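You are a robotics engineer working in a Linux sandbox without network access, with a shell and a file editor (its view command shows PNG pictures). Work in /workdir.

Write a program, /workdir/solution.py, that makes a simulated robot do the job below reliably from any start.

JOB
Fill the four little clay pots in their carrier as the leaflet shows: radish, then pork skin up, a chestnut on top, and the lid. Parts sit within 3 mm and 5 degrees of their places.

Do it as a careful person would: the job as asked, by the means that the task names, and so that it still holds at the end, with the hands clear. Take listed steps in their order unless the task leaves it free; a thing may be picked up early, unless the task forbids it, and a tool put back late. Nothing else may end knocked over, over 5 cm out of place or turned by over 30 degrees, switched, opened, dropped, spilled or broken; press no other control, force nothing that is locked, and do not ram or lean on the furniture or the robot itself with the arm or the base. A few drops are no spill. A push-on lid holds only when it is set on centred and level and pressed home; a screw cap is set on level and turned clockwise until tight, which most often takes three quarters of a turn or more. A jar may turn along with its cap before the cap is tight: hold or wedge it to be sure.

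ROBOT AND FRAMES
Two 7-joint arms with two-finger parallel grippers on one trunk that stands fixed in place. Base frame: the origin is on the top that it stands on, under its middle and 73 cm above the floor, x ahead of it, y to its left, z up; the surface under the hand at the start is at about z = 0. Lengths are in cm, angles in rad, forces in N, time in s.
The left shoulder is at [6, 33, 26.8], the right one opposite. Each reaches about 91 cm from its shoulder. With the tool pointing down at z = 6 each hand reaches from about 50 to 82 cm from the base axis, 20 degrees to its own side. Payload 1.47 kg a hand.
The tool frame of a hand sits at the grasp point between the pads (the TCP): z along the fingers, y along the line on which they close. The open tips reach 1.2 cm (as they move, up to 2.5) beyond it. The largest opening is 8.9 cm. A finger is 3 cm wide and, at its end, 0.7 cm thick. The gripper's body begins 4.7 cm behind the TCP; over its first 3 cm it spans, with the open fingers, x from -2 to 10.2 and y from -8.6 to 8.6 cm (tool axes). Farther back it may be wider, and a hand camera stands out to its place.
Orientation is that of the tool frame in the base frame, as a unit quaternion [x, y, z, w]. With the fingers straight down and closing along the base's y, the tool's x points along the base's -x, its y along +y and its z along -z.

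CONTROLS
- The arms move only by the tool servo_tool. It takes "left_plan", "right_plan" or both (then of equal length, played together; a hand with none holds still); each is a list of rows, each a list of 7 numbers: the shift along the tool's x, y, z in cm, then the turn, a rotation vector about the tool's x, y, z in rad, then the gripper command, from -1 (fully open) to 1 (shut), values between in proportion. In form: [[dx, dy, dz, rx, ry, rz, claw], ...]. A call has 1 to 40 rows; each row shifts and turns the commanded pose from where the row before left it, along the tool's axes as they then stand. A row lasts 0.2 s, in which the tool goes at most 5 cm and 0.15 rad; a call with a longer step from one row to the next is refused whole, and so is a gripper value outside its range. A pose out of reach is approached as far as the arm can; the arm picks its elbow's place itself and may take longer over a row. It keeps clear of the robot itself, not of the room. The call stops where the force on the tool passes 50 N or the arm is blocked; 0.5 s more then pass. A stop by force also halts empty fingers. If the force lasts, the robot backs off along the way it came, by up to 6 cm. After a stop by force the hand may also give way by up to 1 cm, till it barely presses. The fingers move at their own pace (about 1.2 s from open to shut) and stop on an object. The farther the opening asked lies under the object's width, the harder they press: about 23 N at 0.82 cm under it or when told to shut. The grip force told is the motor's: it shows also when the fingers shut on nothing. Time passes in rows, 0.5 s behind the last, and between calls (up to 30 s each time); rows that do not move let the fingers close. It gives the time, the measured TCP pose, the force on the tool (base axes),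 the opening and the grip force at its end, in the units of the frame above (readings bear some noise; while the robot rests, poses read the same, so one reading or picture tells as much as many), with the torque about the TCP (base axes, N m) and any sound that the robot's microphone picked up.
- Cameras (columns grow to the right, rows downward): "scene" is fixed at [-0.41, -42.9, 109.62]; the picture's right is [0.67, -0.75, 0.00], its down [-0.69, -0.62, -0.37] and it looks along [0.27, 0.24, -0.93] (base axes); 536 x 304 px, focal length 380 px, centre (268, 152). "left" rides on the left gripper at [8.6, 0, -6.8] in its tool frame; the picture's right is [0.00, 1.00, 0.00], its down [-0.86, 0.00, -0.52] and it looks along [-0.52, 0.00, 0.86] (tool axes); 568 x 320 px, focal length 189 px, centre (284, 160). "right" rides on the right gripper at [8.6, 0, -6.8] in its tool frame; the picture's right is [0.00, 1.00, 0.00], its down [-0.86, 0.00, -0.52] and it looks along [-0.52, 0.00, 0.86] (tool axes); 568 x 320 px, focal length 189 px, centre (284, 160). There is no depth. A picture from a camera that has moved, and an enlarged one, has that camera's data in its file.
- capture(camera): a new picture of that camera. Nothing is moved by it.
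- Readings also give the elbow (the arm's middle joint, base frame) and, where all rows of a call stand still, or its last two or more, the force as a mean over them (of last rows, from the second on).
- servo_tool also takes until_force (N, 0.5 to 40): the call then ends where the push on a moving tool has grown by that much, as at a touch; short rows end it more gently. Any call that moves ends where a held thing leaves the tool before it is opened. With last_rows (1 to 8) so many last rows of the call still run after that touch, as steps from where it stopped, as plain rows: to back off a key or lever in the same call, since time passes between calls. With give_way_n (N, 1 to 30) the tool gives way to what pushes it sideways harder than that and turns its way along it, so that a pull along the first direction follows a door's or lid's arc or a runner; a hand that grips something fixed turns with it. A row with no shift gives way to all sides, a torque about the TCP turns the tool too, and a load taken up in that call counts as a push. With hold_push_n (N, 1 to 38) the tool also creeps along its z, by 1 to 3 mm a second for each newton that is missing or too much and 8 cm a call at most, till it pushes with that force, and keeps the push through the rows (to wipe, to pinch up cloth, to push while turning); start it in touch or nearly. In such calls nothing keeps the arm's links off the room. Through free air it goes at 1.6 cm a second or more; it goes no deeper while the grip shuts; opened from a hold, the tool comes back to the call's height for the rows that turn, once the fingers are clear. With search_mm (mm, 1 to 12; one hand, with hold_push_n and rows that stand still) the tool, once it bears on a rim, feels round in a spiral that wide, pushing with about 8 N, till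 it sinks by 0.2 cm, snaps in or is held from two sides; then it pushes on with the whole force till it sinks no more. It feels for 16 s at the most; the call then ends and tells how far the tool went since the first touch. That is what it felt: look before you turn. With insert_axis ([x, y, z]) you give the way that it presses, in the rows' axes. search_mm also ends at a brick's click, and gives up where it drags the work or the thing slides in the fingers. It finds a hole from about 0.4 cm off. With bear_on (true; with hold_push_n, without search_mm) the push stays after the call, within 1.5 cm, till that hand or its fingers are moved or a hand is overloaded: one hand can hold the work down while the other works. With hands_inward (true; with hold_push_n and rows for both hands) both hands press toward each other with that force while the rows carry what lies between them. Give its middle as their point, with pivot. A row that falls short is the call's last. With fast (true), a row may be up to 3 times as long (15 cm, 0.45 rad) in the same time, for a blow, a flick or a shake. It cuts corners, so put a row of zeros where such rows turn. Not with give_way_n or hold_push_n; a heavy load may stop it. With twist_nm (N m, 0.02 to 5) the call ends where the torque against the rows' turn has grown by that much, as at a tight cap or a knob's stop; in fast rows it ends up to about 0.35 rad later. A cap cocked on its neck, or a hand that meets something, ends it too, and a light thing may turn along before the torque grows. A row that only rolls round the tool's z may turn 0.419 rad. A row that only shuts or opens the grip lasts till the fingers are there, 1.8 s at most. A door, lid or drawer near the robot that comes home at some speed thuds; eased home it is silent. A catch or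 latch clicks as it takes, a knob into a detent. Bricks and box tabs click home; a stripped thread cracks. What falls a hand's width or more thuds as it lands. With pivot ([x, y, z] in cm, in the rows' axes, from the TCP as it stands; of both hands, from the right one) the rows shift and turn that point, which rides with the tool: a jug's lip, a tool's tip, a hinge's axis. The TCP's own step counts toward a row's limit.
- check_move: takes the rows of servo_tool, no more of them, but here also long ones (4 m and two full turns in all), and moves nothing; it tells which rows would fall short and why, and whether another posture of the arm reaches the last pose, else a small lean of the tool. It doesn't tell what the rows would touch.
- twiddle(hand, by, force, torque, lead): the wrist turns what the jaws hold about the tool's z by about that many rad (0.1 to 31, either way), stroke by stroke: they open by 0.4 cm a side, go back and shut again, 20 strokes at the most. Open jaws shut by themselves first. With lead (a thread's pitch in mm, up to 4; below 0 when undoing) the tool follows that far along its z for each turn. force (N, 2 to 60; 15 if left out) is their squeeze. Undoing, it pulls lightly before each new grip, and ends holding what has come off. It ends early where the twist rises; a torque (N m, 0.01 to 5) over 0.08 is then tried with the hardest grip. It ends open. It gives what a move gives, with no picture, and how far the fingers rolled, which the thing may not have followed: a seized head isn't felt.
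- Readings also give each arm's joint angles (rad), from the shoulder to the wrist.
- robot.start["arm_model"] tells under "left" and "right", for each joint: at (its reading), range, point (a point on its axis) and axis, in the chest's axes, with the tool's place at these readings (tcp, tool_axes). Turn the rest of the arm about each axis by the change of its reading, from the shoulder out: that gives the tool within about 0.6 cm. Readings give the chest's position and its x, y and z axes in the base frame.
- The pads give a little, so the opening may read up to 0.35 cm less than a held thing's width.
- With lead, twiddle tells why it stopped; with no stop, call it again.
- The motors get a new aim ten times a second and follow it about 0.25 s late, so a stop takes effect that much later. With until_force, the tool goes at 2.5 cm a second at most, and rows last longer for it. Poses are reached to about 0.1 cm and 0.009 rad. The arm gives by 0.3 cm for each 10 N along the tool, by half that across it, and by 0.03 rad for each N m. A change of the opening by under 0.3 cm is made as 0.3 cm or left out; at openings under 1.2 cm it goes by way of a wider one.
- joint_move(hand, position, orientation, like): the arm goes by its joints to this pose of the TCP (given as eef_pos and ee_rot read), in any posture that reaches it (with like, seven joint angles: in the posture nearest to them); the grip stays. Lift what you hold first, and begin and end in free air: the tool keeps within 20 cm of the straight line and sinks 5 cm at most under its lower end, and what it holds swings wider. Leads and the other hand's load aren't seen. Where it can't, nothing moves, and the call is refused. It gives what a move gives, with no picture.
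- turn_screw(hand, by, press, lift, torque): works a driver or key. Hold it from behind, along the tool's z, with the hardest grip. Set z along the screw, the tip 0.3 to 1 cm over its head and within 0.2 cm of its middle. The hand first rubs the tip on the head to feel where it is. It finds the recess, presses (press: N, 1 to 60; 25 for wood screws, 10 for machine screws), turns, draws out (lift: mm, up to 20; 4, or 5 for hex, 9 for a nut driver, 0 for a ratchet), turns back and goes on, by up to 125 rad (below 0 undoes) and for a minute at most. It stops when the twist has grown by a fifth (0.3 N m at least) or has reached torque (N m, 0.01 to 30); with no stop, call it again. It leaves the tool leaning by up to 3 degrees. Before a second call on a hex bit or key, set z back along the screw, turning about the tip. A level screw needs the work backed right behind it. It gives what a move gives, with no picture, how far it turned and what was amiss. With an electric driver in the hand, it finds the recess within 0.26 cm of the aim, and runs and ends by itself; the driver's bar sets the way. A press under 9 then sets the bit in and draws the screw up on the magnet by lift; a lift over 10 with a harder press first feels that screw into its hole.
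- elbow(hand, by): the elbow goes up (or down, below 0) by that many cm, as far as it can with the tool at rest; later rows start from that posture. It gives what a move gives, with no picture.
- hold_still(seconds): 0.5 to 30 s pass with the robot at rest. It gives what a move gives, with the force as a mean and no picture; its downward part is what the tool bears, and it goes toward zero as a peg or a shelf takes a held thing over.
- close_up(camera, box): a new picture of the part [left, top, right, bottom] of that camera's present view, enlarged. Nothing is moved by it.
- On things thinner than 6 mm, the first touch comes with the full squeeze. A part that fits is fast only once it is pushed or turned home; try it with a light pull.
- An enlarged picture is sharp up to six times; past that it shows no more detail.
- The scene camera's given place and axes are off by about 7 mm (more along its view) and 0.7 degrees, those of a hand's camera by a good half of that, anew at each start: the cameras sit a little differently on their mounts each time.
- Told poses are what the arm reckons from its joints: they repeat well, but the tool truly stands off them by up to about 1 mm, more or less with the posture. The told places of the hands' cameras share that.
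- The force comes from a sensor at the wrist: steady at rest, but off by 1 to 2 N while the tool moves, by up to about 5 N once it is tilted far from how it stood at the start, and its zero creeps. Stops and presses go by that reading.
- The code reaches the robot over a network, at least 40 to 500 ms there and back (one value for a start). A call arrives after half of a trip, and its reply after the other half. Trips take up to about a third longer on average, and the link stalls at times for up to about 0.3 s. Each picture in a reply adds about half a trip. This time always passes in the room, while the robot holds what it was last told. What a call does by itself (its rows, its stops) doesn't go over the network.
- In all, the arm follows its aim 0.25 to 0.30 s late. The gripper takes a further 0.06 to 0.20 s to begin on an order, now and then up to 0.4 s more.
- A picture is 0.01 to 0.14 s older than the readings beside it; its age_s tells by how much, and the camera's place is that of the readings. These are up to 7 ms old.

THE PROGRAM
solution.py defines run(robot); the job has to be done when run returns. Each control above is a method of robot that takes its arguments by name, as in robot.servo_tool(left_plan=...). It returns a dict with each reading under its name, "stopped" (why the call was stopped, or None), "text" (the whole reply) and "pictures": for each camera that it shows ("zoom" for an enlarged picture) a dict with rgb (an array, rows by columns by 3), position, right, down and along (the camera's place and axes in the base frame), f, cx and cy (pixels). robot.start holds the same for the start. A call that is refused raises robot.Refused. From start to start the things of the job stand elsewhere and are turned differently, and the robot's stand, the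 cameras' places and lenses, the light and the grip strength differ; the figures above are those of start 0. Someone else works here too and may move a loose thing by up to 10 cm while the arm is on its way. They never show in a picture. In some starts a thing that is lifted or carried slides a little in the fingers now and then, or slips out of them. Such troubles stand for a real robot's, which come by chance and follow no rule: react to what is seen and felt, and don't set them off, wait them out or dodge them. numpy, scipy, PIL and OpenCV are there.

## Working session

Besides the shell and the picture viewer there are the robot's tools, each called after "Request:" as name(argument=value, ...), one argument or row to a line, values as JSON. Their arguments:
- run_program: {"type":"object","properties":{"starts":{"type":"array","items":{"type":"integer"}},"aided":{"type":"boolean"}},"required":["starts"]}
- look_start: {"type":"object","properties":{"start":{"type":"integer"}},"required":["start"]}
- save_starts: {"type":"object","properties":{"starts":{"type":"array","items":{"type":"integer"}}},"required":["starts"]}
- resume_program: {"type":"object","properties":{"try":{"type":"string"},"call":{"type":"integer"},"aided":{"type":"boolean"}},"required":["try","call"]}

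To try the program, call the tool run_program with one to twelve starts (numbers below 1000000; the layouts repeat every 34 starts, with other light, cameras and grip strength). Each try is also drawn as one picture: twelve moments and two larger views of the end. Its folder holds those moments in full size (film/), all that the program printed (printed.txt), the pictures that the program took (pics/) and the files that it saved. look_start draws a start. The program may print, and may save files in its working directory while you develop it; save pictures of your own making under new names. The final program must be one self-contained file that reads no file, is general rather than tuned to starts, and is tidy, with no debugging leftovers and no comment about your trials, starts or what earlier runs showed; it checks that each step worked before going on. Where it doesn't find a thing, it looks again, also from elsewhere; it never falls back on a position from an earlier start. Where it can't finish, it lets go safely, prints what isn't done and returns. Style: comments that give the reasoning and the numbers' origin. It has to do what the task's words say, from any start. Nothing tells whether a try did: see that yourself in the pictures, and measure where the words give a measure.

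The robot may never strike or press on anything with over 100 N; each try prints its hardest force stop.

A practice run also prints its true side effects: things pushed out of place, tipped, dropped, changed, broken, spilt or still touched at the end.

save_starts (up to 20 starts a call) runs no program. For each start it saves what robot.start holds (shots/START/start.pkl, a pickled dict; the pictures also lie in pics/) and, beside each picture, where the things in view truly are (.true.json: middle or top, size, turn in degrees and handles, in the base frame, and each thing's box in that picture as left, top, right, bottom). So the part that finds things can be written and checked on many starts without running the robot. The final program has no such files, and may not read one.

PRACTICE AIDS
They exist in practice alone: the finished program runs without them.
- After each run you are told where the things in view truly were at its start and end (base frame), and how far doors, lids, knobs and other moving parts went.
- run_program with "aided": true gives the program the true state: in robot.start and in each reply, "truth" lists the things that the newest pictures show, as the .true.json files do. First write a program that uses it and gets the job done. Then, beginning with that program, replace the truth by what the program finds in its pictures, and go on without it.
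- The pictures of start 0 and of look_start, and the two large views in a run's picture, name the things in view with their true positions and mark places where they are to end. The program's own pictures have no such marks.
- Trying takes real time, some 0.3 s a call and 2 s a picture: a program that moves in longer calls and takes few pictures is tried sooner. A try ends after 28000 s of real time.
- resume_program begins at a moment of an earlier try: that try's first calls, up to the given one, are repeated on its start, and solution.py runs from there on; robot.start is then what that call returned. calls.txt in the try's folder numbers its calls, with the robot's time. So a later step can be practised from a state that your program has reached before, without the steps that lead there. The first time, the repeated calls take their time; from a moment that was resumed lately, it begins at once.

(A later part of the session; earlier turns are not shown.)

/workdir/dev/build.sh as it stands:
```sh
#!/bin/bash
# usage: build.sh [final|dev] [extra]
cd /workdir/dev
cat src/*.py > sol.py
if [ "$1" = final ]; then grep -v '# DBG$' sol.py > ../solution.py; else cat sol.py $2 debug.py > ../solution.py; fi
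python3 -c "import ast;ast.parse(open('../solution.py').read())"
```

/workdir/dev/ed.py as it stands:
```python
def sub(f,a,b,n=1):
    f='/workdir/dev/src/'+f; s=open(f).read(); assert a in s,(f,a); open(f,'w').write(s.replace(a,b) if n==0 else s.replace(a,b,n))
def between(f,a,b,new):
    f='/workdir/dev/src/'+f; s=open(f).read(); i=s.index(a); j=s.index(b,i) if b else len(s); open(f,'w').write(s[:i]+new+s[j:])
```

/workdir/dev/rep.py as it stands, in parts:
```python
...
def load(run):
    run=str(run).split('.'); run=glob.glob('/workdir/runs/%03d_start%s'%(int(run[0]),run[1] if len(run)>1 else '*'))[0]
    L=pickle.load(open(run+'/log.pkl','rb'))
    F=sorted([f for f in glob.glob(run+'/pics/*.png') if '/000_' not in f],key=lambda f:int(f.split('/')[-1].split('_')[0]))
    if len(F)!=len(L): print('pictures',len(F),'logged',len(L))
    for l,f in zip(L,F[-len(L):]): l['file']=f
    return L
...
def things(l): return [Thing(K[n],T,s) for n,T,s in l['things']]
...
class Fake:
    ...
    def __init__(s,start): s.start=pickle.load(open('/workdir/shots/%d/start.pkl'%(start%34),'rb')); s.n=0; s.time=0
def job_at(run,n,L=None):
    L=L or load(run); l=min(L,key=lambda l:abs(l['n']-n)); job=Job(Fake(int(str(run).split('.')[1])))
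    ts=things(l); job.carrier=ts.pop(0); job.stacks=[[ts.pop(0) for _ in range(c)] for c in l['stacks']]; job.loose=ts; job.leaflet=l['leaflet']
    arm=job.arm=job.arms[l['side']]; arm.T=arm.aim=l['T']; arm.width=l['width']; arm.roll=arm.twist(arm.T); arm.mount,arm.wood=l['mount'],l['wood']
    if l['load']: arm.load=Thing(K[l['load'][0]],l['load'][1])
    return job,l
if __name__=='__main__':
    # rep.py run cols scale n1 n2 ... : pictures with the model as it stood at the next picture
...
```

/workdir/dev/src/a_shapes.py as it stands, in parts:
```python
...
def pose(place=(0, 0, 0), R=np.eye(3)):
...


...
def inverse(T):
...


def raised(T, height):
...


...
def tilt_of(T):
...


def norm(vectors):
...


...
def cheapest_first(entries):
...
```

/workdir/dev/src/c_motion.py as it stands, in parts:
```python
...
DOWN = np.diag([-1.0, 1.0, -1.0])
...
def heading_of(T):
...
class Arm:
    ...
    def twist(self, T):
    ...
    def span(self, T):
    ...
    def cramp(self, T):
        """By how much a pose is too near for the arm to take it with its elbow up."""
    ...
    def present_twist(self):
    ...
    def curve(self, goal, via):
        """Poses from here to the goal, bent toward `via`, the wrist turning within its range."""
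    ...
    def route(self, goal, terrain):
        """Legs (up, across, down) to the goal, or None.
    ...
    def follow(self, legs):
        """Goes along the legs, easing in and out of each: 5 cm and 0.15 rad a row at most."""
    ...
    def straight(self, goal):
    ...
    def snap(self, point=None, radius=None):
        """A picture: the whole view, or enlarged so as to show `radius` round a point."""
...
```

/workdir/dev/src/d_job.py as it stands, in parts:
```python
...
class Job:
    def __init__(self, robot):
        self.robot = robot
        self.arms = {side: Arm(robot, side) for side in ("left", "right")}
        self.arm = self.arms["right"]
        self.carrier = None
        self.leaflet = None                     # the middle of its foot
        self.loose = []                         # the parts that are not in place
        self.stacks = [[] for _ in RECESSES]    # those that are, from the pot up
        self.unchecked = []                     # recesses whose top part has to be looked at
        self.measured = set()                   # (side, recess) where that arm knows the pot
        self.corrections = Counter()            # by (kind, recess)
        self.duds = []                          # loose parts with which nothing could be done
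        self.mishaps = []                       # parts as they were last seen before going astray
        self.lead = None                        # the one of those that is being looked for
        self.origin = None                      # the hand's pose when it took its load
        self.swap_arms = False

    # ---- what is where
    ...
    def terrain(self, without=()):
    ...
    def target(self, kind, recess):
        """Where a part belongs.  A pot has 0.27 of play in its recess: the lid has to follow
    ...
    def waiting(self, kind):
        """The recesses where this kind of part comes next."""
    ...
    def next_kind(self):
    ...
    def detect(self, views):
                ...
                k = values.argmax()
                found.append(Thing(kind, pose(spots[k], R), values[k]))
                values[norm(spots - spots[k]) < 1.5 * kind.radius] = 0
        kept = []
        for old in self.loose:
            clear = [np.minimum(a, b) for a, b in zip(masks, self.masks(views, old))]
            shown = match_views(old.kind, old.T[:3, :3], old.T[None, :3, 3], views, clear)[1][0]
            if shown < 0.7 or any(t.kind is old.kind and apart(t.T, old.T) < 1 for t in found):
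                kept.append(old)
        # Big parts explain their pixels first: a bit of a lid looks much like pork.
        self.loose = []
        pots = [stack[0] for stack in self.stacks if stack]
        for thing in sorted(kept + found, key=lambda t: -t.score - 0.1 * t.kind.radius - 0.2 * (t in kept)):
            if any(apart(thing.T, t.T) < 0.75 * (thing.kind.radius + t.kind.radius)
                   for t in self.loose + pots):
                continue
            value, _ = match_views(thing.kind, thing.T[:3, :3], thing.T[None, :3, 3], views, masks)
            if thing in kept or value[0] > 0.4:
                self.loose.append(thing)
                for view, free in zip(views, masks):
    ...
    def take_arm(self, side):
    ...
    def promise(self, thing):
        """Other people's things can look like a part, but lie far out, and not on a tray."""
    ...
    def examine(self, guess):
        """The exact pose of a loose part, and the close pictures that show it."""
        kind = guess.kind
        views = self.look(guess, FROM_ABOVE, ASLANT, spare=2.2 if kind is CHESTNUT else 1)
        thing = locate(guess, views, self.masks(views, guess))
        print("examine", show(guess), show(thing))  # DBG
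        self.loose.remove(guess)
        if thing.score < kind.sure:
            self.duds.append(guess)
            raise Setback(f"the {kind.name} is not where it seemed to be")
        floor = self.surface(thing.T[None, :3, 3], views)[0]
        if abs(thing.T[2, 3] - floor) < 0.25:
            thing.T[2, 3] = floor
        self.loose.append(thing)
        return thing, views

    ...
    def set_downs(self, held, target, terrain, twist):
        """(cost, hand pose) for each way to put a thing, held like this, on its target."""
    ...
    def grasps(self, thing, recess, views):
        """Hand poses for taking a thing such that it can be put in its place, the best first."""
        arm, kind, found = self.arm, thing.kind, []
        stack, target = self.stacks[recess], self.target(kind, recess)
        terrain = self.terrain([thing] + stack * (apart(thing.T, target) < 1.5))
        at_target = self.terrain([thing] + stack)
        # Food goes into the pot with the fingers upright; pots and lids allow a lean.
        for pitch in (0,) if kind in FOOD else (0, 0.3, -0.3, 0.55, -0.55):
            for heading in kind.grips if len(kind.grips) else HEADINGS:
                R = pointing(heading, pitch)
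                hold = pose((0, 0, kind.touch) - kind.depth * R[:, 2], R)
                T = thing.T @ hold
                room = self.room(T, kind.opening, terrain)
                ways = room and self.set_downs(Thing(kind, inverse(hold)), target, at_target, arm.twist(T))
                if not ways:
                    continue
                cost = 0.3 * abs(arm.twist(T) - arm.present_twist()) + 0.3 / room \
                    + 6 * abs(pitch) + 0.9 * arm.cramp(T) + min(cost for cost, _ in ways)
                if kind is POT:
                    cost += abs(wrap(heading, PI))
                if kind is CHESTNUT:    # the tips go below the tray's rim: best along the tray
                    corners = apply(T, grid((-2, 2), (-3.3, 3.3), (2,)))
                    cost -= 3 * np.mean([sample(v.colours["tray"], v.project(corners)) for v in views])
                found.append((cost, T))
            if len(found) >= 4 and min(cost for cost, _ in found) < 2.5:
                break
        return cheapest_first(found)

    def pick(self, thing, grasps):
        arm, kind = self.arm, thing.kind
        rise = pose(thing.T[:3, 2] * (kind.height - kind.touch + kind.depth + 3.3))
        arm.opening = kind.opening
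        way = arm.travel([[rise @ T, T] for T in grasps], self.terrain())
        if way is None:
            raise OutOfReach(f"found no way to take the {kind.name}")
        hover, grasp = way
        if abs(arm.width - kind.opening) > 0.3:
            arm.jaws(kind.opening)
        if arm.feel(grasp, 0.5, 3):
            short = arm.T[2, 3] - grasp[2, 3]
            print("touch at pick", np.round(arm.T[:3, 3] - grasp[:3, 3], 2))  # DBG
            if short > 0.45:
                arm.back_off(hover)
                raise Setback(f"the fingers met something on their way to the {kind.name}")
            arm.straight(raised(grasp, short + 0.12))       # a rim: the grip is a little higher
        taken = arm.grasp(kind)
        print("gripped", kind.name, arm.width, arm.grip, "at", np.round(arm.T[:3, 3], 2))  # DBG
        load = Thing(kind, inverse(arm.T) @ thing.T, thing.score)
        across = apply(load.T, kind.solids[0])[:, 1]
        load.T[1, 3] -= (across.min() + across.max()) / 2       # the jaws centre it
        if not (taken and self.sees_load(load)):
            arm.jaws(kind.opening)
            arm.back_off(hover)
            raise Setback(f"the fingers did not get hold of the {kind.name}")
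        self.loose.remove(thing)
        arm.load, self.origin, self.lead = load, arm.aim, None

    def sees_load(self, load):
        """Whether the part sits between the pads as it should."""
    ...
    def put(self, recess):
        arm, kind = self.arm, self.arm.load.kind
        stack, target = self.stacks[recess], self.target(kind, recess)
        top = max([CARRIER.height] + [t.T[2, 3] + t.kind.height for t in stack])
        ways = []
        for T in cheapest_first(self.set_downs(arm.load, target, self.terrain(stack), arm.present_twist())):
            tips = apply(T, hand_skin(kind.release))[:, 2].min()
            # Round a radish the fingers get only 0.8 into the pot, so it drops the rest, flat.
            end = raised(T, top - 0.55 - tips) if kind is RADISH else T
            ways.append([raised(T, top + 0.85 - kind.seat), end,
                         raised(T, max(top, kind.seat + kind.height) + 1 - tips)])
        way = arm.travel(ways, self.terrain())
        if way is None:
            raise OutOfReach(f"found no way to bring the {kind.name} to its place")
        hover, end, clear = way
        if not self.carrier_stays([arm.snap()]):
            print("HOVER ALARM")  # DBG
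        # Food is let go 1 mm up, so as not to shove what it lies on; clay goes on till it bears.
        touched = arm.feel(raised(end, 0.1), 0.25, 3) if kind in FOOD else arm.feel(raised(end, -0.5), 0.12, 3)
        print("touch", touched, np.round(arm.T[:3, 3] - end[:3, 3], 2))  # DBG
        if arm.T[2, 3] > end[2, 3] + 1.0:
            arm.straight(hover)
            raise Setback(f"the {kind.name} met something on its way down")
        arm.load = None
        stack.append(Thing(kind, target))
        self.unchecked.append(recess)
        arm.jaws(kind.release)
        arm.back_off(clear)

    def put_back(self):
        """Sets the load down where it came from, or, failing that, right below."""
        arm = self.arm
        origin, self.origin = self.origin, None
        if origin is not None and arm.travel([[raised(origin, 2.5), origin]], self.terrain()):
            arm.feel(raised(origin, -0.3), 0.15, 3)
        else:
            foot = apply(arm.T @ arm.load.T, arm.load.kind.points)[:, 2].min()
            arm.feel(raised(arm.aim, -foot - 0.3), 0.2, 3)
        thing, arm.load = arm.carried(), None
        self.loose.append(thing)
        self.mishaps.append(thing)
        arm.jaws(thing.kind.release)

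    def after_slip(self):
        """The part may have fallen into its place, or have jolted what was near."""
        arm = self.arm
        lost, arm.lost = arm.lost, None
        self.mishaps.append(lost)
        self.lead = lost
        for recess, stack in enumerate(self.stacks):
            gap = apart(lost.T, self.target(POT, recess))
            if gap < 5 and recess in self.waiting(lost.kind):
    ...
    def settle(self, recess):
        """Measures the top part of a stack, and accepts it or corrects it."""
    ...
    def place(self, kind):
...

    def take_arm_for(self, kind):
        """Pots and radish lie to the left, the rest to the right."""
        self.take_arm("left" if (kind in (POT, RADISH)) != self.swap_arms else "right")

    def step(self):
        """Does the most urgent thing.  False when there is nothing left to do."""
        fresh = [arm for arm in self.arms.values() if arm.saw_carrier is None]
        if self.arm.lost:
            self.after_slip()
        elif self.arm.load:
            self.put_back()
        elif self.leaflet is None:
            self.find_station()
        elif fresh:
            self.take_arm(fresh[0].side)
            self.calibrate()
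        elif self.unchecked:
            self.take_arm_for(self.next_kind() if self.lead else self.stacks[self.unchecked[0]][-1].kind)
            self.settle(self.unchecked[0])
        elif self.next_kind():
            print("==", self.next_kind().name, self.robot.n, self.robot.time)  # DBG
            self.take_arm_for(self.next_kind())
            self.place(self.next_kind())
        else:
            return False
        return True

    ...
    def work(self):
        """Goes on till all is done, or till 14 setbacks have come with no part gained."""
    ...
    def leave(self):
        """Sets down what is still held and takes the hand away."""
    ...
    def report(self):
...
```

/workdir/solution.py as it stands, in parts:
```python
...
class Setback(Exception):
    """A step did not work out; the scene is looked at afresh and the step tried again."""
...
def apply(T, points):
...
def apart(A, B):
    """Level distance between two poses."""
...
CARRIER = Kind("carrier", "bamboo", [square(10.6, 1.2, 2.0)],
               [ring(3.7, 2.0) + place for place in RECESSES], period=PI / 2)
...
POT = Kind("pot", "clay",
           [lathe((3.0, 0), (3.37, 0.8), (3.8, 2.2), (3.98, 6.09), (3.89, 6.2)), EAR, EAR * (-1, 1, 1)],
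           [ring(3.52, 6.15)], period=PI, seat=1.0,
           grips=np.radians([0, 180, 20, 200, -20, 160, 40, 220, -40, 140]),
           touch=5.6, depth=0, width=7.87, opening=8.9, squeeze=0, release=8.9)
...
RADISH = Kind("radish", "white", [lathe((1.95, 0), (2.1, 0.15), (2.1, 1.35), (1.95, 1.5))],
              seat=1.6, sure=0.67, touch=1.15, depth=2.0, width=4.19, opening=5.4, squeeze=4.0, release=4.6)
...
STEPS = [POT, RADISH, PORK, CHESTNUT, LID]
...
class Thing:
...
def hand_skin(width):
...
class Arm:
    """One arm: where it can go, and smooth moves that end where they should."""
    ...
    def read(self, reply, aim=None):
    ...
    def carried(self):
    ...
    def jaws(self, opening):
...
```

```bash
cd /workdir; cat > /tmp/e3.py <<'E'
from ed import *
f='d_job.py'
sub(f,'''        self.swap_arms = False
''','''        self.kind = POT                         # what is being put in
        self.swap_arms = False                  # whether the less handy arm has to do it
''')
between(f,'        elif self.unchecked:','        else:\n            return False','''        elif self.unchecked:
            self.take_handy_arm()
            self.settle(self.unchecked[0])
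        elif self.next_kind():
            self.kind = self.next_kind()
            print("==", self.kind.name, self.robot.n, self.robot.time)  # DBG
            self.take_handy_arm()
            self.place(self.kind)
''')
between(f,'    def take_arm_for','    def step','''    def take_handy_arm(self):
        """Pots and radish lie to the left, the rest to the right."""
        self.take_arm("left" if (self.kind in (POT, RADISH)) != self.swap_arms else "right")

''')
sub(f,'''            tips = apply(T, hand_skin(kind.release))[:, 2].min()''','''            tips = apply(T, hand_skin(round(kind.width, 1)))[:, 2].min()''')
sub(f,'top - 0.55 - tips','top - 0.7 - tips')
sub(f,'''        thing, arm.load = arm.carried(), None
        self.loose.append(thing)
        self.mishaps.append(thing)
        arm.jaws(thing.kind.release)
''','''        thing, arm.load = arm.carried(), None
        self.register(thing)
        self.mishaps.append(thing)
        arm.jaws(thing.kind.release)

    def register(self, thing):
        """Notes a part that has been let go: in its place if it is near one, else as loose."""
        for recess in self.waiting(thing.kind):
            if apart(thing.T, self.target(thing.kind, recess)) < 1.5:
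                self.stacks[recess].append(thing)
                return self.unchecked.append(recess)
        self.loose.append(thing)
''')
sub(f,'''        stack.append(Thing(kind, target))
        self.unchecked.append(recess)
        arm.jaws''','''        self.register(Thing(kind, target))
        arm.jaws''')
sub(f,'''            self.loose.remove(thing)
            stack.append(thing)
            self.unchecked.append(recess)
            raise''','''            self.loose.remove(thing)
            self.register(thing)
            raise''')
sub(f,'''                kept.append(old)
''','''                kept.append(old)
            elif self.promise(old) > 1.05:
                self.mishaps.append(old)        # someone has moved it
''')
sub(f,'''            self.duds.append(guess)
            raise Setback(f"the {kind.name} is not where''','''            if self.promise(guess) > 1.05:
                self.mishaps.append(guess)
                self.lead = guess
            self.duds.append(guess)
            raise Setback(f"the {kind.name} is not where''')
E
PYTHONPATH=dev python3 /tmp/e3.py
cat >> dev/debug.py <<'E'
import io as _io
_KINDS = {k.name: k for k in STEPS + [CARRIER]}
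class _P(_pk.Pickler):
    def persistent_id(s, o):
        if isinstance(o, Kind): return o.name
        if isinstance(o, _Spy): return 'robot'
    def reducer_override(s, o):
        return NotImplemented
def _freeze(job):
    ids = {}
    def enc(x):
        if isinstance(x, Thing): return ('T', ids.setdefault(id(x), len(ids)), x.kind.name, x.T.tolist(), float(x.score))
        if isinstance(x, Kind): return ('K', x.name)
        if isinstance(x, Arm): return ('A', x.side)
        if isinstance(x, np.ndarray): return ('N', x.tolist())
        if isinstance(x, np.generic): return x.item()
        if isinstance(x, Counter): return ('C', [(enc(k), v) for k, v in x.items()])
        if isinstance(x, dict): return ('D', [(k, enc(v)) for k, v in x.items() if k not in ('robot', 'arms')])
        if isinstance(x, (list, tuple, set)): return (type(x).__name__, [enc(v) for v in x])
        return x
    return enc(dict(job=job.__dict__, left=job.arms['left'].__dict__, right=job.arms['right'].__dict__))
_STATES = {}
_step = Job.step
def _step2(self):
    _STATES[self.robot.n] = _freeze(self); _pk.dump(_STATES, open('states.pkl', 'wb'))
    return _step(self)
Job.step = _step2
E
python3 - <<'E'
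s=open('/workdir/dev/debug.py').read()
i=s.index('import io as _io'); j=s.index('def _freeze')
open('/workdir/dev/debug.py','w').write(s[:i]+s[j:])
E
cat > dev/thaw.py <<'E'
def _thaw(state, robot):
    K = {k.name: k for k in STEPS + [CARRIER]}; made = {}
    arms = {s: Arm.__new__(Arm) for s in ('left', 'right')}
    def dec(x):
        if not isinstance(x, tuple): return x
        if x[0] == 'T': return made.setdefault(x[1], Thing(K[x[2]], np.array(x[3]), x[4]))
        if x[0] == 'K': return K[x[1]]
        if x[0] == 'A': return arms[x[1]]
        if x[0] == 'N': return np.array(x[1])
        if x[0] == 'C': return Counter({dec(k): v for k, v in x[1]})
        if x[0] == 'D': return {k: dec(v) for k, v in x[1]}
        return dict(list=list, tuple=tuple, set=set)[x[0]](dec(v) for v in x[1])
    d = dec(state); init = Arm.__init__; Arm.__init__ = lambda *a: None
    job = Job(robot); Arm.__init__ = init
    job.__dict__.update(d['job']); job.arms = arms
    for s, a in arms.items(): a.__dict__.update(d[s]); a.robot = robot
    return job
E
cat > dev/mkresume.py <<'E'
# mkresume.py RUN.START CALL exp.py -> solution.py that restores the job's state at the last step at or before CALL
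import sys,pickle,subprocess,glob
r,s=sys.argv[1].split('.'); run=glob.glob('/workdir/runs/%03d_start%s'%(int(r),s))[0]
S=pickle.load(open(run+'/states.pkl','rb')); n=max(k for k in S if k<=int(sys.argv[2]))
src=open('/workdir/dev/thaw.py').read()+'''
_STATE = %r
def run(robot):
    robot.n = %d; job = _thaw(_STATE, robot)
    experiment(job)
'''%(S[n],n)
open('/workdir/dev/_res.py','w').write(src+open(sys.argv[3]).read())
subprocess.run(['/workdir/dev/build.sh','dev','/workdir/dev/_res.py'])
print('resume',run.split('/')[-1],'at call',n)
E
cat > dev/exp_go.py <<'E'
def experiment(job):
    job.work(); job.leave(); job.report()
E
python3 - <<'E'
s=open('/workdir/dev/rep.py').read()
i=s.index('def job_at'); j=s.index("if __name__")
s=s[:i]+'''exec(open('/workdir/dev/thaw.py').read())
def job_at(run,n):
    r,st=str(run).split('.'); S=pickle.load(open(glob.glob('/workdir/runs/%03d_start%s'%(int(r),st))[0]+'/states.pkl','rb'))
    return _thaw(S[max(k for k in S if k<=n)],Fake(int(st)))
'''+s[j:]
open('/workdir/dev/rep.py','w').write(s)
E
cat > dev/sum.sh <<'E'
#!/bin/bash
# sum.sh RUN : the notable lines of each start
for d in $(ls -d /workdir/runs/$(printf %03d $1)_start* | sort -t t -k3 -n); do echo "--- $(basename $d) $(grep -c CHECK $d/log.txt) checks | $(grep '^done' $d/log.txt)"; grep -E "SETBACK|CORRECT|slip at|missing|Held up|Error|ALARM|stays [0-9]|SOUND|Not done" $d/log.txt | cut -c1-130 | head -${2:-8}; done
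E
chmod +x dev/sum.sh; dev/build.sh dev
```

```text
(no output)
```

Request:
run_program(
  starts=[15],
  aided=true,
)

```text
start 15: the program ran to its end; ended at 122 s after 75 calls; force stops 0; side effects: none; picture: runs/024_start15/film.png
truly, at the start (base frame, cm): bamboo carrier middle [29.7, -21.0, 1.0], turned -88.0 degrees; little clay pot middle [19.7, 0.6, 3.1], turned 11.0 degrees; radish round middle [48.0, 13.3, 1.3], turned -90.0 degrees; braised pork square middle [48.9, -19.8, 1.8], turned -88.0 degrees; glazed chestnut middle [14.5, -61.8, 1.4], turned -99.0 degrees; little clay lid middle [25.7, -37.8, 1.9], turned -91.0 degrees; little clay pot middle [18.5, 14.1, 3.1], turned -15.0 degrees; radish round middle [48.0, 6.1, 1.3], turned -90.0 degrees; braised pork square middle [48.8, -26.4, 1.8], turned -98.0 degrees; glazed chestnut middle [20.3, -62.7, 1.4], turned -49.0 degrees; little clay lid middle [16.6, -49.6, 1.9], turned -34.0 degrees; little clay pot middle [37.1, -3.3, 3.1], turned -4.0 degrees; radish round middle [48.0, -1.1, 1.3], turned -90.0 degrees; braised pork square middle [48.6, -33.0, 1.8], turned -90.0 degrees; glazed chestnut middle [26.2, -63.6, 1.4], turned 1.0 degrees; little clay lid middle [57.1, -53.8, 1.9], turned 14.0 degrees
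truly, at the end (base frame, cm): bamboo carrier middle [29.7, -21.0, 1.0], turned -88.0 degrees; little clay pot middle [19.7, 0.6, 3.1], turned 11.0 degrees; radish round middle [48.0, 13.3, 1.3], turned -90.0 degrees; braised pork square middle [48.9, -19.8, 1.8], turned -88.0 degrees; glazed chestnut middle [14.5, -61.8, 1.4], turned -99.0 degrees; little clay lid middle [25.7, -37.8, 1.9], turned -91.0 degrees; little clay pot middle [18.5, 14.1, 3.1], turned -15.0 degrees; radish round middle [48.0, 6.1, 1.3], turned -90.0 degrees; braised pork square middle [48.8, -26.4, 1.8], turned -98.0 degrees; glazed chestnut middle [20.3, -62.7, 1.4], turned -49.0 degrees; little clay lid middle [16.6, -49.6, 1.9], turned -34.0 degrees; little clay pot middle [37.1, -3.3, 3.1], turned -4.0 degrees; radish round middle [48.0, -1.1, 1.3], turned -90.0 degrees; braised pork square middle [48.6, -33.0, 1.8], turned -90.0 degrees; glazed chestnut middle [26.2, -63.6, 1.4], turned 1.0 degrees; little clay lid middle [57.1, -53.8, 1.9], turned 14.0 degrees
TypeError: can't multiply sequence by non-int of type 'numpy.bool' | real 100 s
```

```bash
cd /workdir; grep -v "^   pic" runs/024_start15/log.txt | cut -c1-200 | tail -22; sed -i 's/terrain = self.terrain(\[thing\] + stack \* (apart(thing.T, target) < 1.5))/terrain = self.terrain([thing] + (stack if apart(thing.T, target) < 1.5 else []))/' dev/src/d_job.py; python3 dev/mkresume.py 24.15 75 dev/exp_go.py
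```

```text
  File "solution.py", line 1679, in run
    try: _run(_Spy(robot))
         ~~~~^^^^^^^^^^^^^
  File "solution.py", line 1639, in run
    job.work()
    ~~~~~~~~^^
  File "solution.py", line 1607, in work
    if not self.step():
           ~~~~~~~~~^^
  File "solution.py", line 1704, in _step2
    return _step(self)
  File "solution.py", line 1594, in step
    self.place(self.kind)
    ~~~~~~~~~~^^^^^^^^^^^
  File "solution.py", line 1565, in place
    self.pick(thing, self.grasps(thing, recess, views))
                     ~~~~~~~~~~~^^^^^^^^^^^^^^^^^^^^^^
  File "solution.py", line 1331, in grasps
    terrain = self.terrain([thing] + stack * (apart(thing.T, target) < 1.5))
                                     ~~~~~~^~~~~~~~~~~~~~~~~~~~~~~~~~~~~~~~
TypeError: can't multiply sequence by non-int of type 'numpy.bool'
real {'servo_tool': 58, 'check_move': 13, 'capture': 7, 'close_up': 15, 'elbow': 2} cpu 6
resume 024_start15 at call 61
```

Request:
resume_program(
  try="024_start15",
  call=61,
  aided=true,
)

```text
start 15: the program ran to its end; ended at 705 s after 409 calls; force stops 0; side effects: none; picture: runs/025_start15/film.png
truly, at the start (base frame, cm): bamboo carrier middle [29.7, -21.0, 1.0], turned -88.0 degrees; little clay pot middle [19.7, 0.6, 3.1], turned 11.0 degrees; radish round middle [48.0, 13.3, 1.3], turned -90.0 degrees; braised pork square middle [48.9, -19.8, 1.8], turned -88.0 degrees; glazed chestnut middle [14.5, -61.8, 1.4], turned -99.0 degrees; little clay lid middle [25.7, -37.8, 1.9], turned -91.0 degrees; little clay pot middle [18.5, 14.1, 3.1], turned -15.0 degrees; radish round middle [48.0, 6.1, 1.3], turned -90.0 degrees; braised pork square middle [48.8, -26.4, 1.8], turned -98.0 degrees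; glazed chestnut middle [20.3, -62.7, 1.4], turned -49.0 degrees; little clay lid middle [16.6, -49.6, 1.9], turned -34.0 degrees; little clay pot middle [37.1, -3.3, 3.1], turned -4.0 degrees; radish round middle [48.0, -1.1, 1.3], turned -90.0 degrees; braised pork square middle [48.6, -33.0, 1.8], turned -90.0 degrees; glazed chestnut middle [26.2, -63.6, 1.4], turned 1.0 degrees; little clay lid middle [57.1, -53.8, 1.9], turned 14.0 degrees
truly, at the end (base frame, cm): bamboo carrier middle [29.7, -21.0, 1.0], turned -88.0 degrees; little clay pot middle [35.0, -26.0, 4.1], turned 92.0 degrees; radish round middle [48.0, 13.3, 1.3], turned -90.0 degrees; braised pork square middle [48.9, -19.8, 1.8], turned -88.0 degrees; glazed chestnut middle [14.5, -61.8, 1.4], turned -99.0 degrees; little clay lid middle [25.7, -37.8, 1.9], turned -91.0 degrees; little clay pot middle [15.3, 14.9, 4.1], turned -42.0 degrees; radish round middle [48.0, 6.1, 1.3], turned -90.0 degrees; braised pork square middle [48.8, -26.4, 1.8], turned -98.0 degrees; glazed chestnut middle [20.3, -62.7, 1.4], turned -49.0 degrees; little clay lid middle [16.6, -49.6, 1.9], turned -34.0 degrees; little clay pot middle [24.7, -26.5, 4.1], turned -88.0 degrees; radish round middle [48.0, -1.1, 1.3], turned -90.0 degrees; braised pork square middle [48.6, -33.0, 1.8], turned -90.0 degrees; glazed chestnut middle [26.2, -63.6, 1.4], turned 1.0 degrees; little clay lid middle [57.1, -53.8, 1.9], turned 14.0 degrees
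done [1, 1, 0, 0] time 704.9 | real 459 s
```

```bash
cd /workdir; grep -v "^   pic" runs/025_start15/log.txt | cut -c1-170 | head -64;  python3 dev/tr.py 25.15 | cut -c1-200 | grep pot | head
```

```text
== pot 61 0
stays carrier(29.68,-21.03,0.02|-88 t0 s0.94) moved 0.02 -0.0
examine pot(37.00,-3.15,0.00|-88 t0 s0.78) pot(37.04,-3.17,0.06|-4 t0 s0.85)
gripped pot 7.87 19.8 at [37.04 -3.24  5.57]
held pot [ 0.05 -0.   -0.15] score 0.75
stays carrier(29.63,-20.98,-0.05|-88 t0 s0.81) moved 0.05 0.1
touch True [ 0.07 -0.   -0.02]
placed pot(24.66,-26.45,1.03|-88 t0 s0.83) shift 0.06 yaw 0.1 
== pot 90 144.4
stays carrier(29.62,-21.04,0.03|-88 t0 s0.94) moved 0.05 -0.0
examine pot(19.50,0.85,0.00|-88 t0 s0.72) pot(19.58,0.66,0.09|11 t0 s0.81)
gripped pot 7.87 20.2 at [19.57  0.61  5.58]
held pot [ 0.01  0.03 -0.11] score 0.75
stays carrier(29.65,-20.97,-0.05|-88 t0 s0.80) moved 0.05 -0.0
touch True [ 0.01 -0.02 -0.08]
placed pot(34.95,-25.96,1.03|-88 t0 s0.88) shift 0.12 yaw 0.2 
== pot 116 182.9
stays carrier(29.58,-21.03,0.07|-88 t0 s0.91) moved 0.08 -0.0
examine pot(36.50,7.85,0.00|-88 t0 s0.87) pot(36.97,7.81,0.10|8 t0 s0.88)
gripped pot 7.87 20.0 at [36.93  7.83  5.57]
held pot [ 0.1  -0.01 -0.17] score 0.75
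stays carrier(29.65,-20.93,-0.02|-88 t0 s0.87) moved 0.08 -0.0
touch True [ 0.   -0.04  1.89]
SETBACK 135 Trying again: the pot met something on its way down
== pot 139 220.5
stays carrier(29.53,-21.07,-0.00|-88 t0 s0.91) moved 0.14 0.0
examine pot(35.50,6.85,0.00|-88 t0 s0.51) pot(36.13,7.46,-0.05|76 t0 s0.35)
SETBACK 148 Trying again: the pot is not where it seemed to be
== pot 148 230.9
stays carrier(29.55,-21.05,-0.00|-88 t0 s0.92) moved 0.12 -0.0
examine pot(18.00,13.85,0.00|-88 t0 s0.74) pot(18.42,13.96,0.07|-15 t0 s0.82)
gripped pot 7.87 19.9 at [18.41 13.97  5.59]
held pot [ 0.04  0.   -0.16] score 0.76
stays carrier(29.67,-20.97,-0.01|-88 t0 s0.89) moved 0.04 0.1
touch True [-0.1  -0.1   1.81]
SETBACK 168 Trying again: the pot met something on its way down
== pot 172 276.9
stays carrier(29.53,-21.03,0.01|-88 t0 s0.93) moved 0.13 -0.0
examine pot(15.50,14.85,0.00|-88 t0 s0.57) pot(15.49,14.88,0.27|40 t0 s0.35)
SETBACK 182 Trying again: the pot is not where it seemed to be
== pot 182 291.6
stays carrier(29.67,-21.06,-0.01|-88 t0 s0.92) moved 0.04 -0.0
examine pot(34.50,8.85,0.00|-88 t0 s0.45) pot(35.54,7.57,0.31|55 t0 s0.35)
SETBACK 206 Trying again: the pot is not where it seemed to be
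== pot 206 322.6
stays carrier(29.72,-21.06,-0.02|-88 t0 s0.91) moved 0.08 0.0
examine pot(15.50,14.85,0.00|-88 t0 s0.52) pot(15.74,15.14,0.06|27 t0 s0.30)
SETBACK 236 Trying again: the pot is not where it seemed to be
== pot 236 364.3
stays carrier(29.69,-21.09,-0.07|-88 t0 s0.92) moved 0.08 0.0
examine pot(15.50,14.35,0.00|-88 t0 s0.60) pot(15.69,15.04,0.07|29 t0 s0.27)
SETBACK 266 Trying again: the pot is not where it seemed to be
== pot 266 407.5
stays carrier(29.71,-21.08,-0.04|-88 t0 s0.90) moved 0.08 0.0
examine pot(37.00,7.85,0.00|-88 t0 s0.50) pot(36.01,7.46,0.07|69 t0 s0.30)
SETBACK 287 Trying again: the pot is not where it seemed to be
== pot 287 436.0
stays carrier(29.70,-21.09,-0.04|-88 t0 s0.93) moved 0.08 -0.1
examine pot(15.50,14.35,0.00|-88 t0 s0.70) pot(15.73,15.11,0.16|27 t0 s0.27)
SETBACK 317 Trying again: the pot is not where it seemed to be
== pot 317 478.1
stays carrier(29.68,-21.08,-0.04|-88 t0 s0.91) moved 0.07 0.1
examine pot(34.50,8.85,0.00|-88 t0 s0.44) pot(35.57,7.49,0.04|56 t0 s0.30)
SETBACK 347 Trying again: the pot is not where it seemed to be
67  carrier(29.7,-21,1|-88 t0) pot(19.7,0.6,3.1|11 t0) radish(48,13.3,1.3|-90 t0) pork(48.9,-19.8,1.8|-88 t0) nut(14.5,-61.8,1.4|-99 t6) lid(25.7,-37.8,1.9|-91 t0) pot(18.5,14.1,3.1|-15 t0) radish(48,
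78  pot(37.1,-3.2,3.1|-4 t0)
81 * pot(24.7,-26.5,6|-88 t0)
87  pot(24.7,-26.5,4.1|-88 t0)
104  pot(19.6,0.7,3.1|11 t0)
107 * pot(35,-26,6.1|92 t0)
113  pot(35,-26,4.1|92 t0)
163  pot(18.5,14,3.1|-15 t0)
166 * pot(34.3,-11.7,6.1|-111 t71)
175  pot(15.3,14.9,4.1|-42 t72)
```

```bash
cd /workdir; python3 dev/rep.py 25.15 3 1 129 133 142 163 166 175 >/dev/null; sed -n 128,136p runs/025_start15/calls.txt; cat > /tmp/r1.py <<'E'
import sys; sys.path.insert(0,'/workdir/dev')
from rep import *
np.set_printoptions(suppress=True,precision=1,linewidth=150)
L=load('25.15'); job=job_at('25.15',148)
l=[l for l in L if l['n']==163][0]; h=[l for l in L if l['n']==166][0]
arm=job.arm; arm.T=arm.aim=l['T']; arm.width=l['width']; arm.roll=arm.twist(arm.T); arm.load=Thing(POT,h['load'][1])
job.loose=things(h)[3:]
legs=arm.route(h['T'],job.terrain())
for T in legs[1][::3]: print(T[:3,3],round(np.degrees(heading_of(T))),round(np.degrees(tilt_of(T@pose(R=DOWN)))),round(arm.twist(T),2),round(float(arm.span(T)),1),round(float(arm.cramp(T)),1))
E
python3 /tmp/r1.py
```

```text
128 199.7 s servo_tool
129 201.7 s servo_tool
130 202.0 s close_up
131 203.0 s check_move
132 208.6 s servo_tool
133 208.9 s capture
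134 210.6 s servo_tool
135 212.0 s servo_tool
136 212.4 s check_move
pictures 126 logged 125
[18.4 14.   7.4] 165 0 3.88 15.9 0.0
[19.5 12.   7.4] 160 0 3.79 18.0 0.0
[20.6 10.   7.4] 155 0 3.71 20.2 0.0
[21.6  8.   7.4] 150 0 3.63 22.3 0.0
[22.7  6.1  7.4] 145 0 3.55 24.5 0.0
[23.8  4.1  7.4] 140 0 3.46 26.7 0.0
[24.9  2.1  7.4] 135 0 3.38 28.9 0.0
[25.9  0.1  7.4] 130 0 3.3 31.1 0.0
[27.  -1.8  7.4] 125 0 3.22 33.3 0.0
[28.1 -3.8  7.6] 121 0 3.14 35.6 0.0
[29.2 -5.8  8.4] 116 1 3.05 37.9 0.0
[30.2 -7.8  8.4] 111 1 2.97 40.1 0.0
[31.3 -9.7  8.4] 106 1 2.89 42.3 0.0
[ 32.4 -11.7   8.4] 101 1 2.81 44.5 0.0
[ 33.5 -13.7   8.5] 97 1 2.72 46.7 0.0
[ 34.5 -15.7   8.5] 92 1 2.64 49.0 0.0
```

View /workdir/dev/img/t.png

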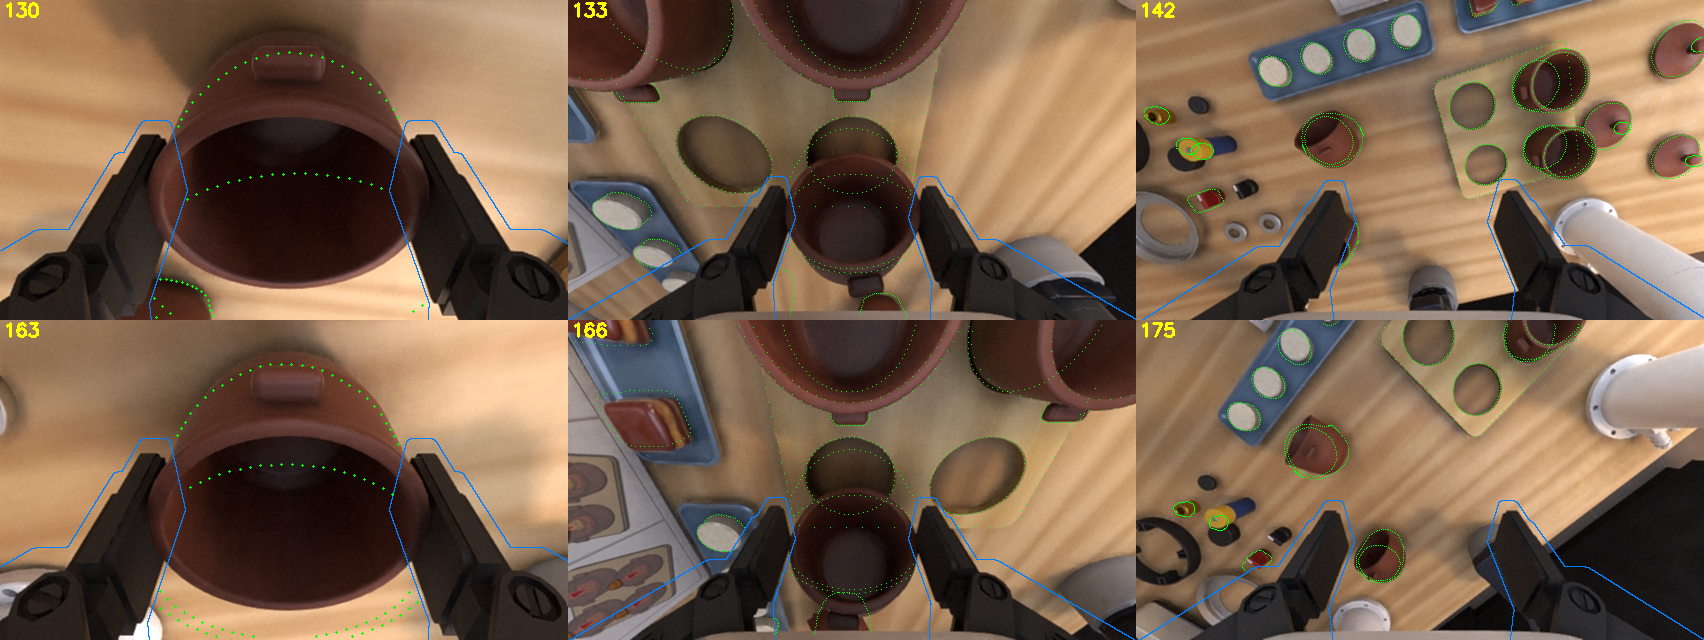

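```bash
cd /workdir; cat > dev/exp_a.py <<'E'
def experiment(job):
    arm = job.arm; robot = job.robot
    def tell(tag):
        v = arm.snap()
        x = min((x for x in v.truth if 'clay pot' in x['name']), key=lambda x: norm(np.array(x['centre']) - arm.T[:3, 3]))
        print(tag, 't', robot.time, 'tcp', np.round(arm.T[:3, 3], 2), 'pot in tool', np.round(apply(inverse(arm.T), x['centre']), 2), 'tilt', x['tilt'], arm.width, arm.grip, robot.last.get('left_force'))
    def put(recess):
        tell('gripped')
        T0 = arm.aim
        arm.straight(raised(T0, 1.8)); tell('lifted')
        arm.straight(raised(T0, 5)); tell('higher')
        goal = raised(cheapest_first(job.set_downs(arm.load, job.target(POT, recess), job.terrain(), arm.present_twist()))[0], 4)
        arm.follow([arm.curve(goal, (goal[:2, 3] + T0[:2, 3]) / 2)]); tell('across')
        arm.follow([arm.curve(raised(T0, 5), (goal[:2, 3] + T0[:2, 3]) / 2)]); tell('back')
        arm.straight(raised(T0, 1.8)); tell('low')
        legs = arm.route(raised(goal, -2.15), job.terrain())
        play = arm.play
        def spy(poses, **k):
            print(np.round([np.r_[T[:3, 3], np.degrees(heading_of(T))] for T in poses], 1)); return play(poses, **k)
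        arm.play = spy
        arm.follow(legs); tell('planned')
    job.put = put
    job.place(POT)
E
python3 dev/mkresume.py 25.15 116 dev/exp_a.py; for s in 6 8; do grep -E "^(gripped pot|held pot|touch|slip)" runs/022_start$s/log.txt | head -14 | cut -c1-90 | paste -sd'|' | sed 's/held pot shift//g;s/gripped/\ngripped/g'; done
```

```text
resume 025_start15 at call 116

gripped pot 7.89 26.9 at [35.99 -0.    5.57]| [ 0.07  0.04 -0.17] turn [ 0.1  0.7 -0.1] score 0.65| [-0.14 -0.    0.03] turn [-0.  -1.2 -0.2] score 0.47|touch True [-0.01 -0.01  1.63]|
gripped pot 7.83 27.4 at [ 25.63 -19.06   6.58]| [ 0.13  0.01 -0.14] turn [0.2 0.9 0.5] score 0.73| [-0.    0.01  0.03] turn [ 0.1 -0.3 -0.1] score 0.74|touch True [-0.03  0.01 -0.01]|
gripped pot 7.89 28.2 at [22.47 15.42  5.53]| [ 0.09  0.03 -0.17] turn [0.1 1.  0.1] score 0.75| [ 0.07  0.01 -0.  ] turn [ 0.2  0.  -0.1] score 0.75|touch True [-0.03  0.01 -0.03]|
gripped pot 7.89 27.8 at [35.34 17.3   5.64]| [-0.06  0.04 -0.05] turn [ 0.4 -0.1  0.8] score 0.61

gripped pot 7.88 23.0 at [37.09 -0.93  5.62]| [ 0.05  0.02 -0.13] turn [-0.1  0.4  0.1] score 0.78|slip at [34.8 -7.1  6.3] 2.0 4.5 20 [ 26.7 -24.1   8.3] time_s: 126.3 left_eef_pos: [34.81|
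gripped pot 7.88 22.8 at [29.76 -7.08  5.62]| [ 0.09 -0.   -0.14] turn [ 0.   0.7 -0.1] score 0.80| [ 0.03 -0.02  0.  ] turn [-0.   0.3 -0.1] score 0.78|touch True [-0.02 -0.02  0.01]|
gripped pot 7.85 22.8 at [24.36  1.11  5.53]| [ 0.06 -0.01 -0.09] turn [-0.1  0.5 -0.2] score 0.77| [-0.02 -0.02 -0.04] turn [0.1 0.2 0.1] score 0.74|touch True [-0.03 -0.   -0.  ]|
gripped pot 7.88 22.7 at [30.48 16.9   5.59]| [ 0.1   0.01 -0.11] turn [-0.1  0.6 -0. ] score 0.79| [ 0.   -0.02 -0.01] turn [-0.1  0.3  0.1] score 0.77
```

Request:
resume_program(
  try="025_start15",
  call=116,
  aided=true,
)

```text
start 15: the program ran to its end; ended at 225 s after 27 calls; force stops 0; side effects: lp pot3 is still touched; picture: runs/026_start15/film.png
truly, at the start (base frame, cm): bamboo carrier middle [29.7, -21.0, 1.0], turned -88.0 degrees; little clay pot middle [19.7, 0.6, 3.1], turned 11.0 degrees; radish round middle [48.0, 13.3, 1.3], turned -90.0 degrees; braised pork square middle [48.9, -19.8, 1.8], turned -88.0 degrees; glazed chestnut middle [14.5, -61.8, 1.4], turned -99.0 degrees; little clay lid middle [25.7, -37.8, 1.9], turned -91.0 degrees; little clay pot middle [18.5, 14.1, 3.1], turned -15.0 degrees; radish round middle [48.0, 6.1, 1.3], turned -90.0 degrees; braised pork square middle [48.8, -26.4, 1.8], turned -98.0 degrees; glazed chestnut middle [20.3, -62.7, 1.4], turned -49.0 degrees; little clay lid middle [16.6, -49.6, 1.9], turned -34.0 degrees; little clay pot middle [37.1, -3.3, 3.1], turned -4.0 degrees; radish round middle [48.0, -1.1, 1.3], turned -90.0 degrees; braised pork square middle [48.6, -33.0, 1.8], turned -90.0 degrees; glazed chestnut middle [26.2, -63.6, 1.4], turned 1.0 degrees; little clay lid middle [57.1, -53.8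, 1.9], turned 14.0 degrees
truly, at the end (base frame, cm): bamboo carrier middle [29.7, -21.0, 1.0], turned -88.0 degrees; little clay pot middle [35.0, -26.0, 4.1], turned 92.0 degrees; radish round middle [48.0, 13.3, 1.3], turned -90.0 degrees; braised pork square middle [48.9, -19.8, 1.8], turned -88.0 degrees; glazed chestnut middle [14.5, -61.8, 1.4], turned -99.0 degrees; little clay lid middle [25.7, -37.8, 1.9], turned -91.0 degrees; little clay pot middle [18.5, 14.1, 3.1], turned -15.0 degrees; radish round middle [48.0, 6.1, 1.3], turned -90.0 degrees; braised pork square middle [48.8, -26.4, 1.8], turned -98.0 degrees; glazed chestnut middle [20.3, -62.7, 1.4], turned -49.0 degrees; little clay lid middle [16.6, -49.6, 1.9], turned -34.0 degrees; little clay pot middle [24.7, -26.5, 4.1], turned -88.0 degrees; radish round middle [48.0, -1.1, 1.3], turned -90.0 degrees; braised pork square middle [48.6, -33.0, 1.8], turned -90.0 degrees; glazed chestnut middle [26.2, -63.6, 1.4], turned 1.0 degrees; little clay lid middle [57.1, -53.8, 1.9], turned 14.0 degrees
planned t 224.7 tcp [ 24.36 -16.03   8.5 ] pot in tool [0.18 0.06 2.5 ] tilt 0 7.87 19.9 None | real 35 s
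```

```bash
cd /workdir; grep -v "^   pic" runs/026_start15/log.txt | cut -c1-170
```

```text
stays carrier(29.58,-21.02,0.07|-88 t0 s0.91) moved 0.08 -0.1
examine pot(36.50,7.85,0.00|-88 t0 s0.87) pot(36.98,7.82,0.09|8 t0 s0.87)
gripped pot 7.87 19.7 at [36.94  7.82  5.61]
held pot [ 0.15 -0.02 -0.18] score 0.74
gripped t 201.2 tcp [36.94  7.82  5.61] pot in tool [ 0.18 -0.06  2.51] tilt 0 7.87 19.7 None
lifted t 203.6 tcp [36.87  7.83  7.45] pot in tool [ 0.15 -0.06  2.55] tilt 0 7.87 19.1 None
higher t 205.7 tcp [37.01  7.88 10.6 ] pot in tool [0.2 0.  2.5] tilt 0 7.87 20.0 None
across t 211.0 tcp [ 24.36 -15.91  10.61] pot in tool [0.1  0.06 2.51] tilt 0 7.87 19.6 None
back t 216.4 tcp [37.01  7.86 10.64] pot in tool [ 0.2  -0.02  2.54] tilt 0 7.87 19.5 None
low t 218.5 tcp [36.98  7.91  7.39] pot in tool [0.12 0.02 2.49] tilt 0 7.87 20.0 None
[[  37.     7.9    7.4 -171.9]
 [  37.     7.9    7.4 -171.9]
 [  37.     7.9    7.4 -171.9]
 [  36.9    7.8    7.4 -172.6]
 [  36.6    7.6    7.4 -174.6]
 [  36.1    7.4    7.4 -177.9]
 [  35.5    6.9    7.4  177.9]
 [  34.8    6.3    7.4  172.8]
 [  33.9    5.4    7.4  166.9]
 [  33.1    4.4    7.4  160.4]
 [  32.2    3.1    7.4  153.5]
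 [  31.3    1.6    7.4  146.3]
 [  30.3   -0.2    7.4  139. ]
 [  29.4   -2.1    7.4  131.6]
 [  28.5   -4.1    8.   124.4]
 [  27.6   -6.2    8.4  117.6]
 [  26.8   -8.4    8.4  111.1]
 [  26.1  -10.5    8.4  105.4]
 [  25.4  -12.3    8.4  100.7]
 [  24.9  -13.8    8.5   97. ]
 [  24.6  -15.     8.5   94.3]
 [  24.4  -15.7    8.5   92.6]
 [  24.3  -16.     8.5   92. ]
 [  24.3  -16.     8.5   92. ]]
planned t 224.7 tcp [ 24.36 -16.03   8.5 ] pot in tool [0.18 0.06 2.5 ] tilt 0 7.87 19.9 None
real {'check_move': 2, 'servo_tool': 22, 'capture': 7, 'close_up': 3} cpu 1
```

```bash
cd /workdir; cat > dev/exp_a.py <<'E'
def experiment(job):
    arm = job.arm; robot = job.robot
    def tell(tag):
        v = arm.snap()
        x = min((x for x in v.truth if 'clay pot' in x['name']), key=lambda x: norm(np.array(x['centre']) - arm.T[:3, 3]))
        print(tag, 't', robot.time, 'tcp', np.round(arm.T[:3, 3], 2), 'pot in tool', np.round(apply(inverse(arm.T), x['centre']), 2), 'tilt', x['tilt'], arm.width, arm.grip)
    class Done(Exception): pass
    run0 = arm.run
    def run1(poses):
        if not arm.load: return run0(poses)
        print(np.round([np.r_[T[:3, 3], np.degrees(heading_of(T))] for T in poses], 1))
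        k = next(i for i, T in enumerate(poses) if T[1, 3] < -1)
        run0(poses[:k]); tell('half'); run0(poses[k:]); tell('end'); raise Done
    arm.run = run1
    try: job.place(POT)
    except Done: pass
E
python3 dev/mkresume.py 25.15 116 dev/exp_a.py
```

```text
resume 025_start15 at call 116
```

Request:
resume_program(
  try="025_start15",
  call=116,
  aided=true,
)

```text
start 15: the program ran to its end; ended at 210 s after 19 calls; force stops 0; side effects: lp pot3 is still touched; picture: runs/027_start15/film.png
truly, at the start (base frame, cm): bamboo carrier middle [29.7, -21.0, 1.0], turned -88.0 degrees; little clay pot middle [19.7, 0.6, 3.1], turned 11.0 degrees; radish round middle [48.0, 13.3, 1.3], turned -90.0 degrees; braised pork square middle [48.9, -19.8, 1.8], turned -88.0 degrees; glazed chestnut middle [14.5, -61.8, 1.4], turned -99.0 degrees; little clay lid middle [25.7, -37.8, 1.9], turned -91.0 degrees; little clay pot middle [18.5, 14.1, 3.1], turned -15.0 degrees; radish round middle [48.0, 6.1, 1.3], turned -90.0 degrees; braised pork square middle [48.8, -26.4, 1.8], turned -98.0 degrees; glazed chestnut middle [20.3, -62.7, 1.4], turned -49.0 degrees; little clay lid middle [16.6, -49.6, 1.9], turned -34.0 degrees; little clay pot middle [37.1, -3.3, 3.1], turned -4.0 degrees; radish round middle [48.0, -1.1, 1.3], turned -90.0 degrees; braised pork square middle [48.6, -33.0, 1.8], turned -90.0 degrees; glazed chestnut middle [26.2, -63.6, 1.4], turned 1.0 degrees; little clay lid middle [57.1, -53.8, 1.9], turned 14.0 degrees
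truly, at the end (base frame, cm): bamboo carrier middle [29.7, -21.0, 1.0], turned -88.0 degrees; little clay pot middle [35.0, -26.0, 4.1], turned 92.0 degrees; radish round middle [48.0, 13.3, 1.3], turned -90.0 degrees; braised pork square middle [48.9, -19.8, 1.8], turned -88.0 degrees; glazed chestnut middle [14.5, -61.8, 1.4], turned -99.0 degrees; little clay lid middle [25.7, -37.8, 1.9], turned -91.0 degrees; little clay pot middle [18.5, 14.1, 3.1], turned -15.0 degrees; radish round middle [48.0, 6.1, 1.3], turned -90.0 degrees; braised pork square middle [48.8, -26.4, 1.8], turned -98.0 degrees; glazed chestnut middle [20.3, -62.7, 1.4], turned -49.0 degrees; little clay lid middle [16.6, -49.6, 1.9], turned -34.0 degrees; little clay pot middle [24.7, -26.5, 4.1], turned -88.0 degrees; radish round middle [48.0, -1.1, 1.3], turned -90.0 degrees; braised pork square middle [48.6, -33.0, 1.8], turned -90.0 degrees; glazed chestnut middle [26.2, -63.6, 1.4], turned 1.0 degrees; little clay lid middle [57.1, -53.8, 1.9], turned 14.0 degrees
end t 209.6 tcp [ 24.29 -15.96   8.55] pot in tool [ 0.15 -0.    2.55] tilt 0 7.87 20.0 | real 24 s
```

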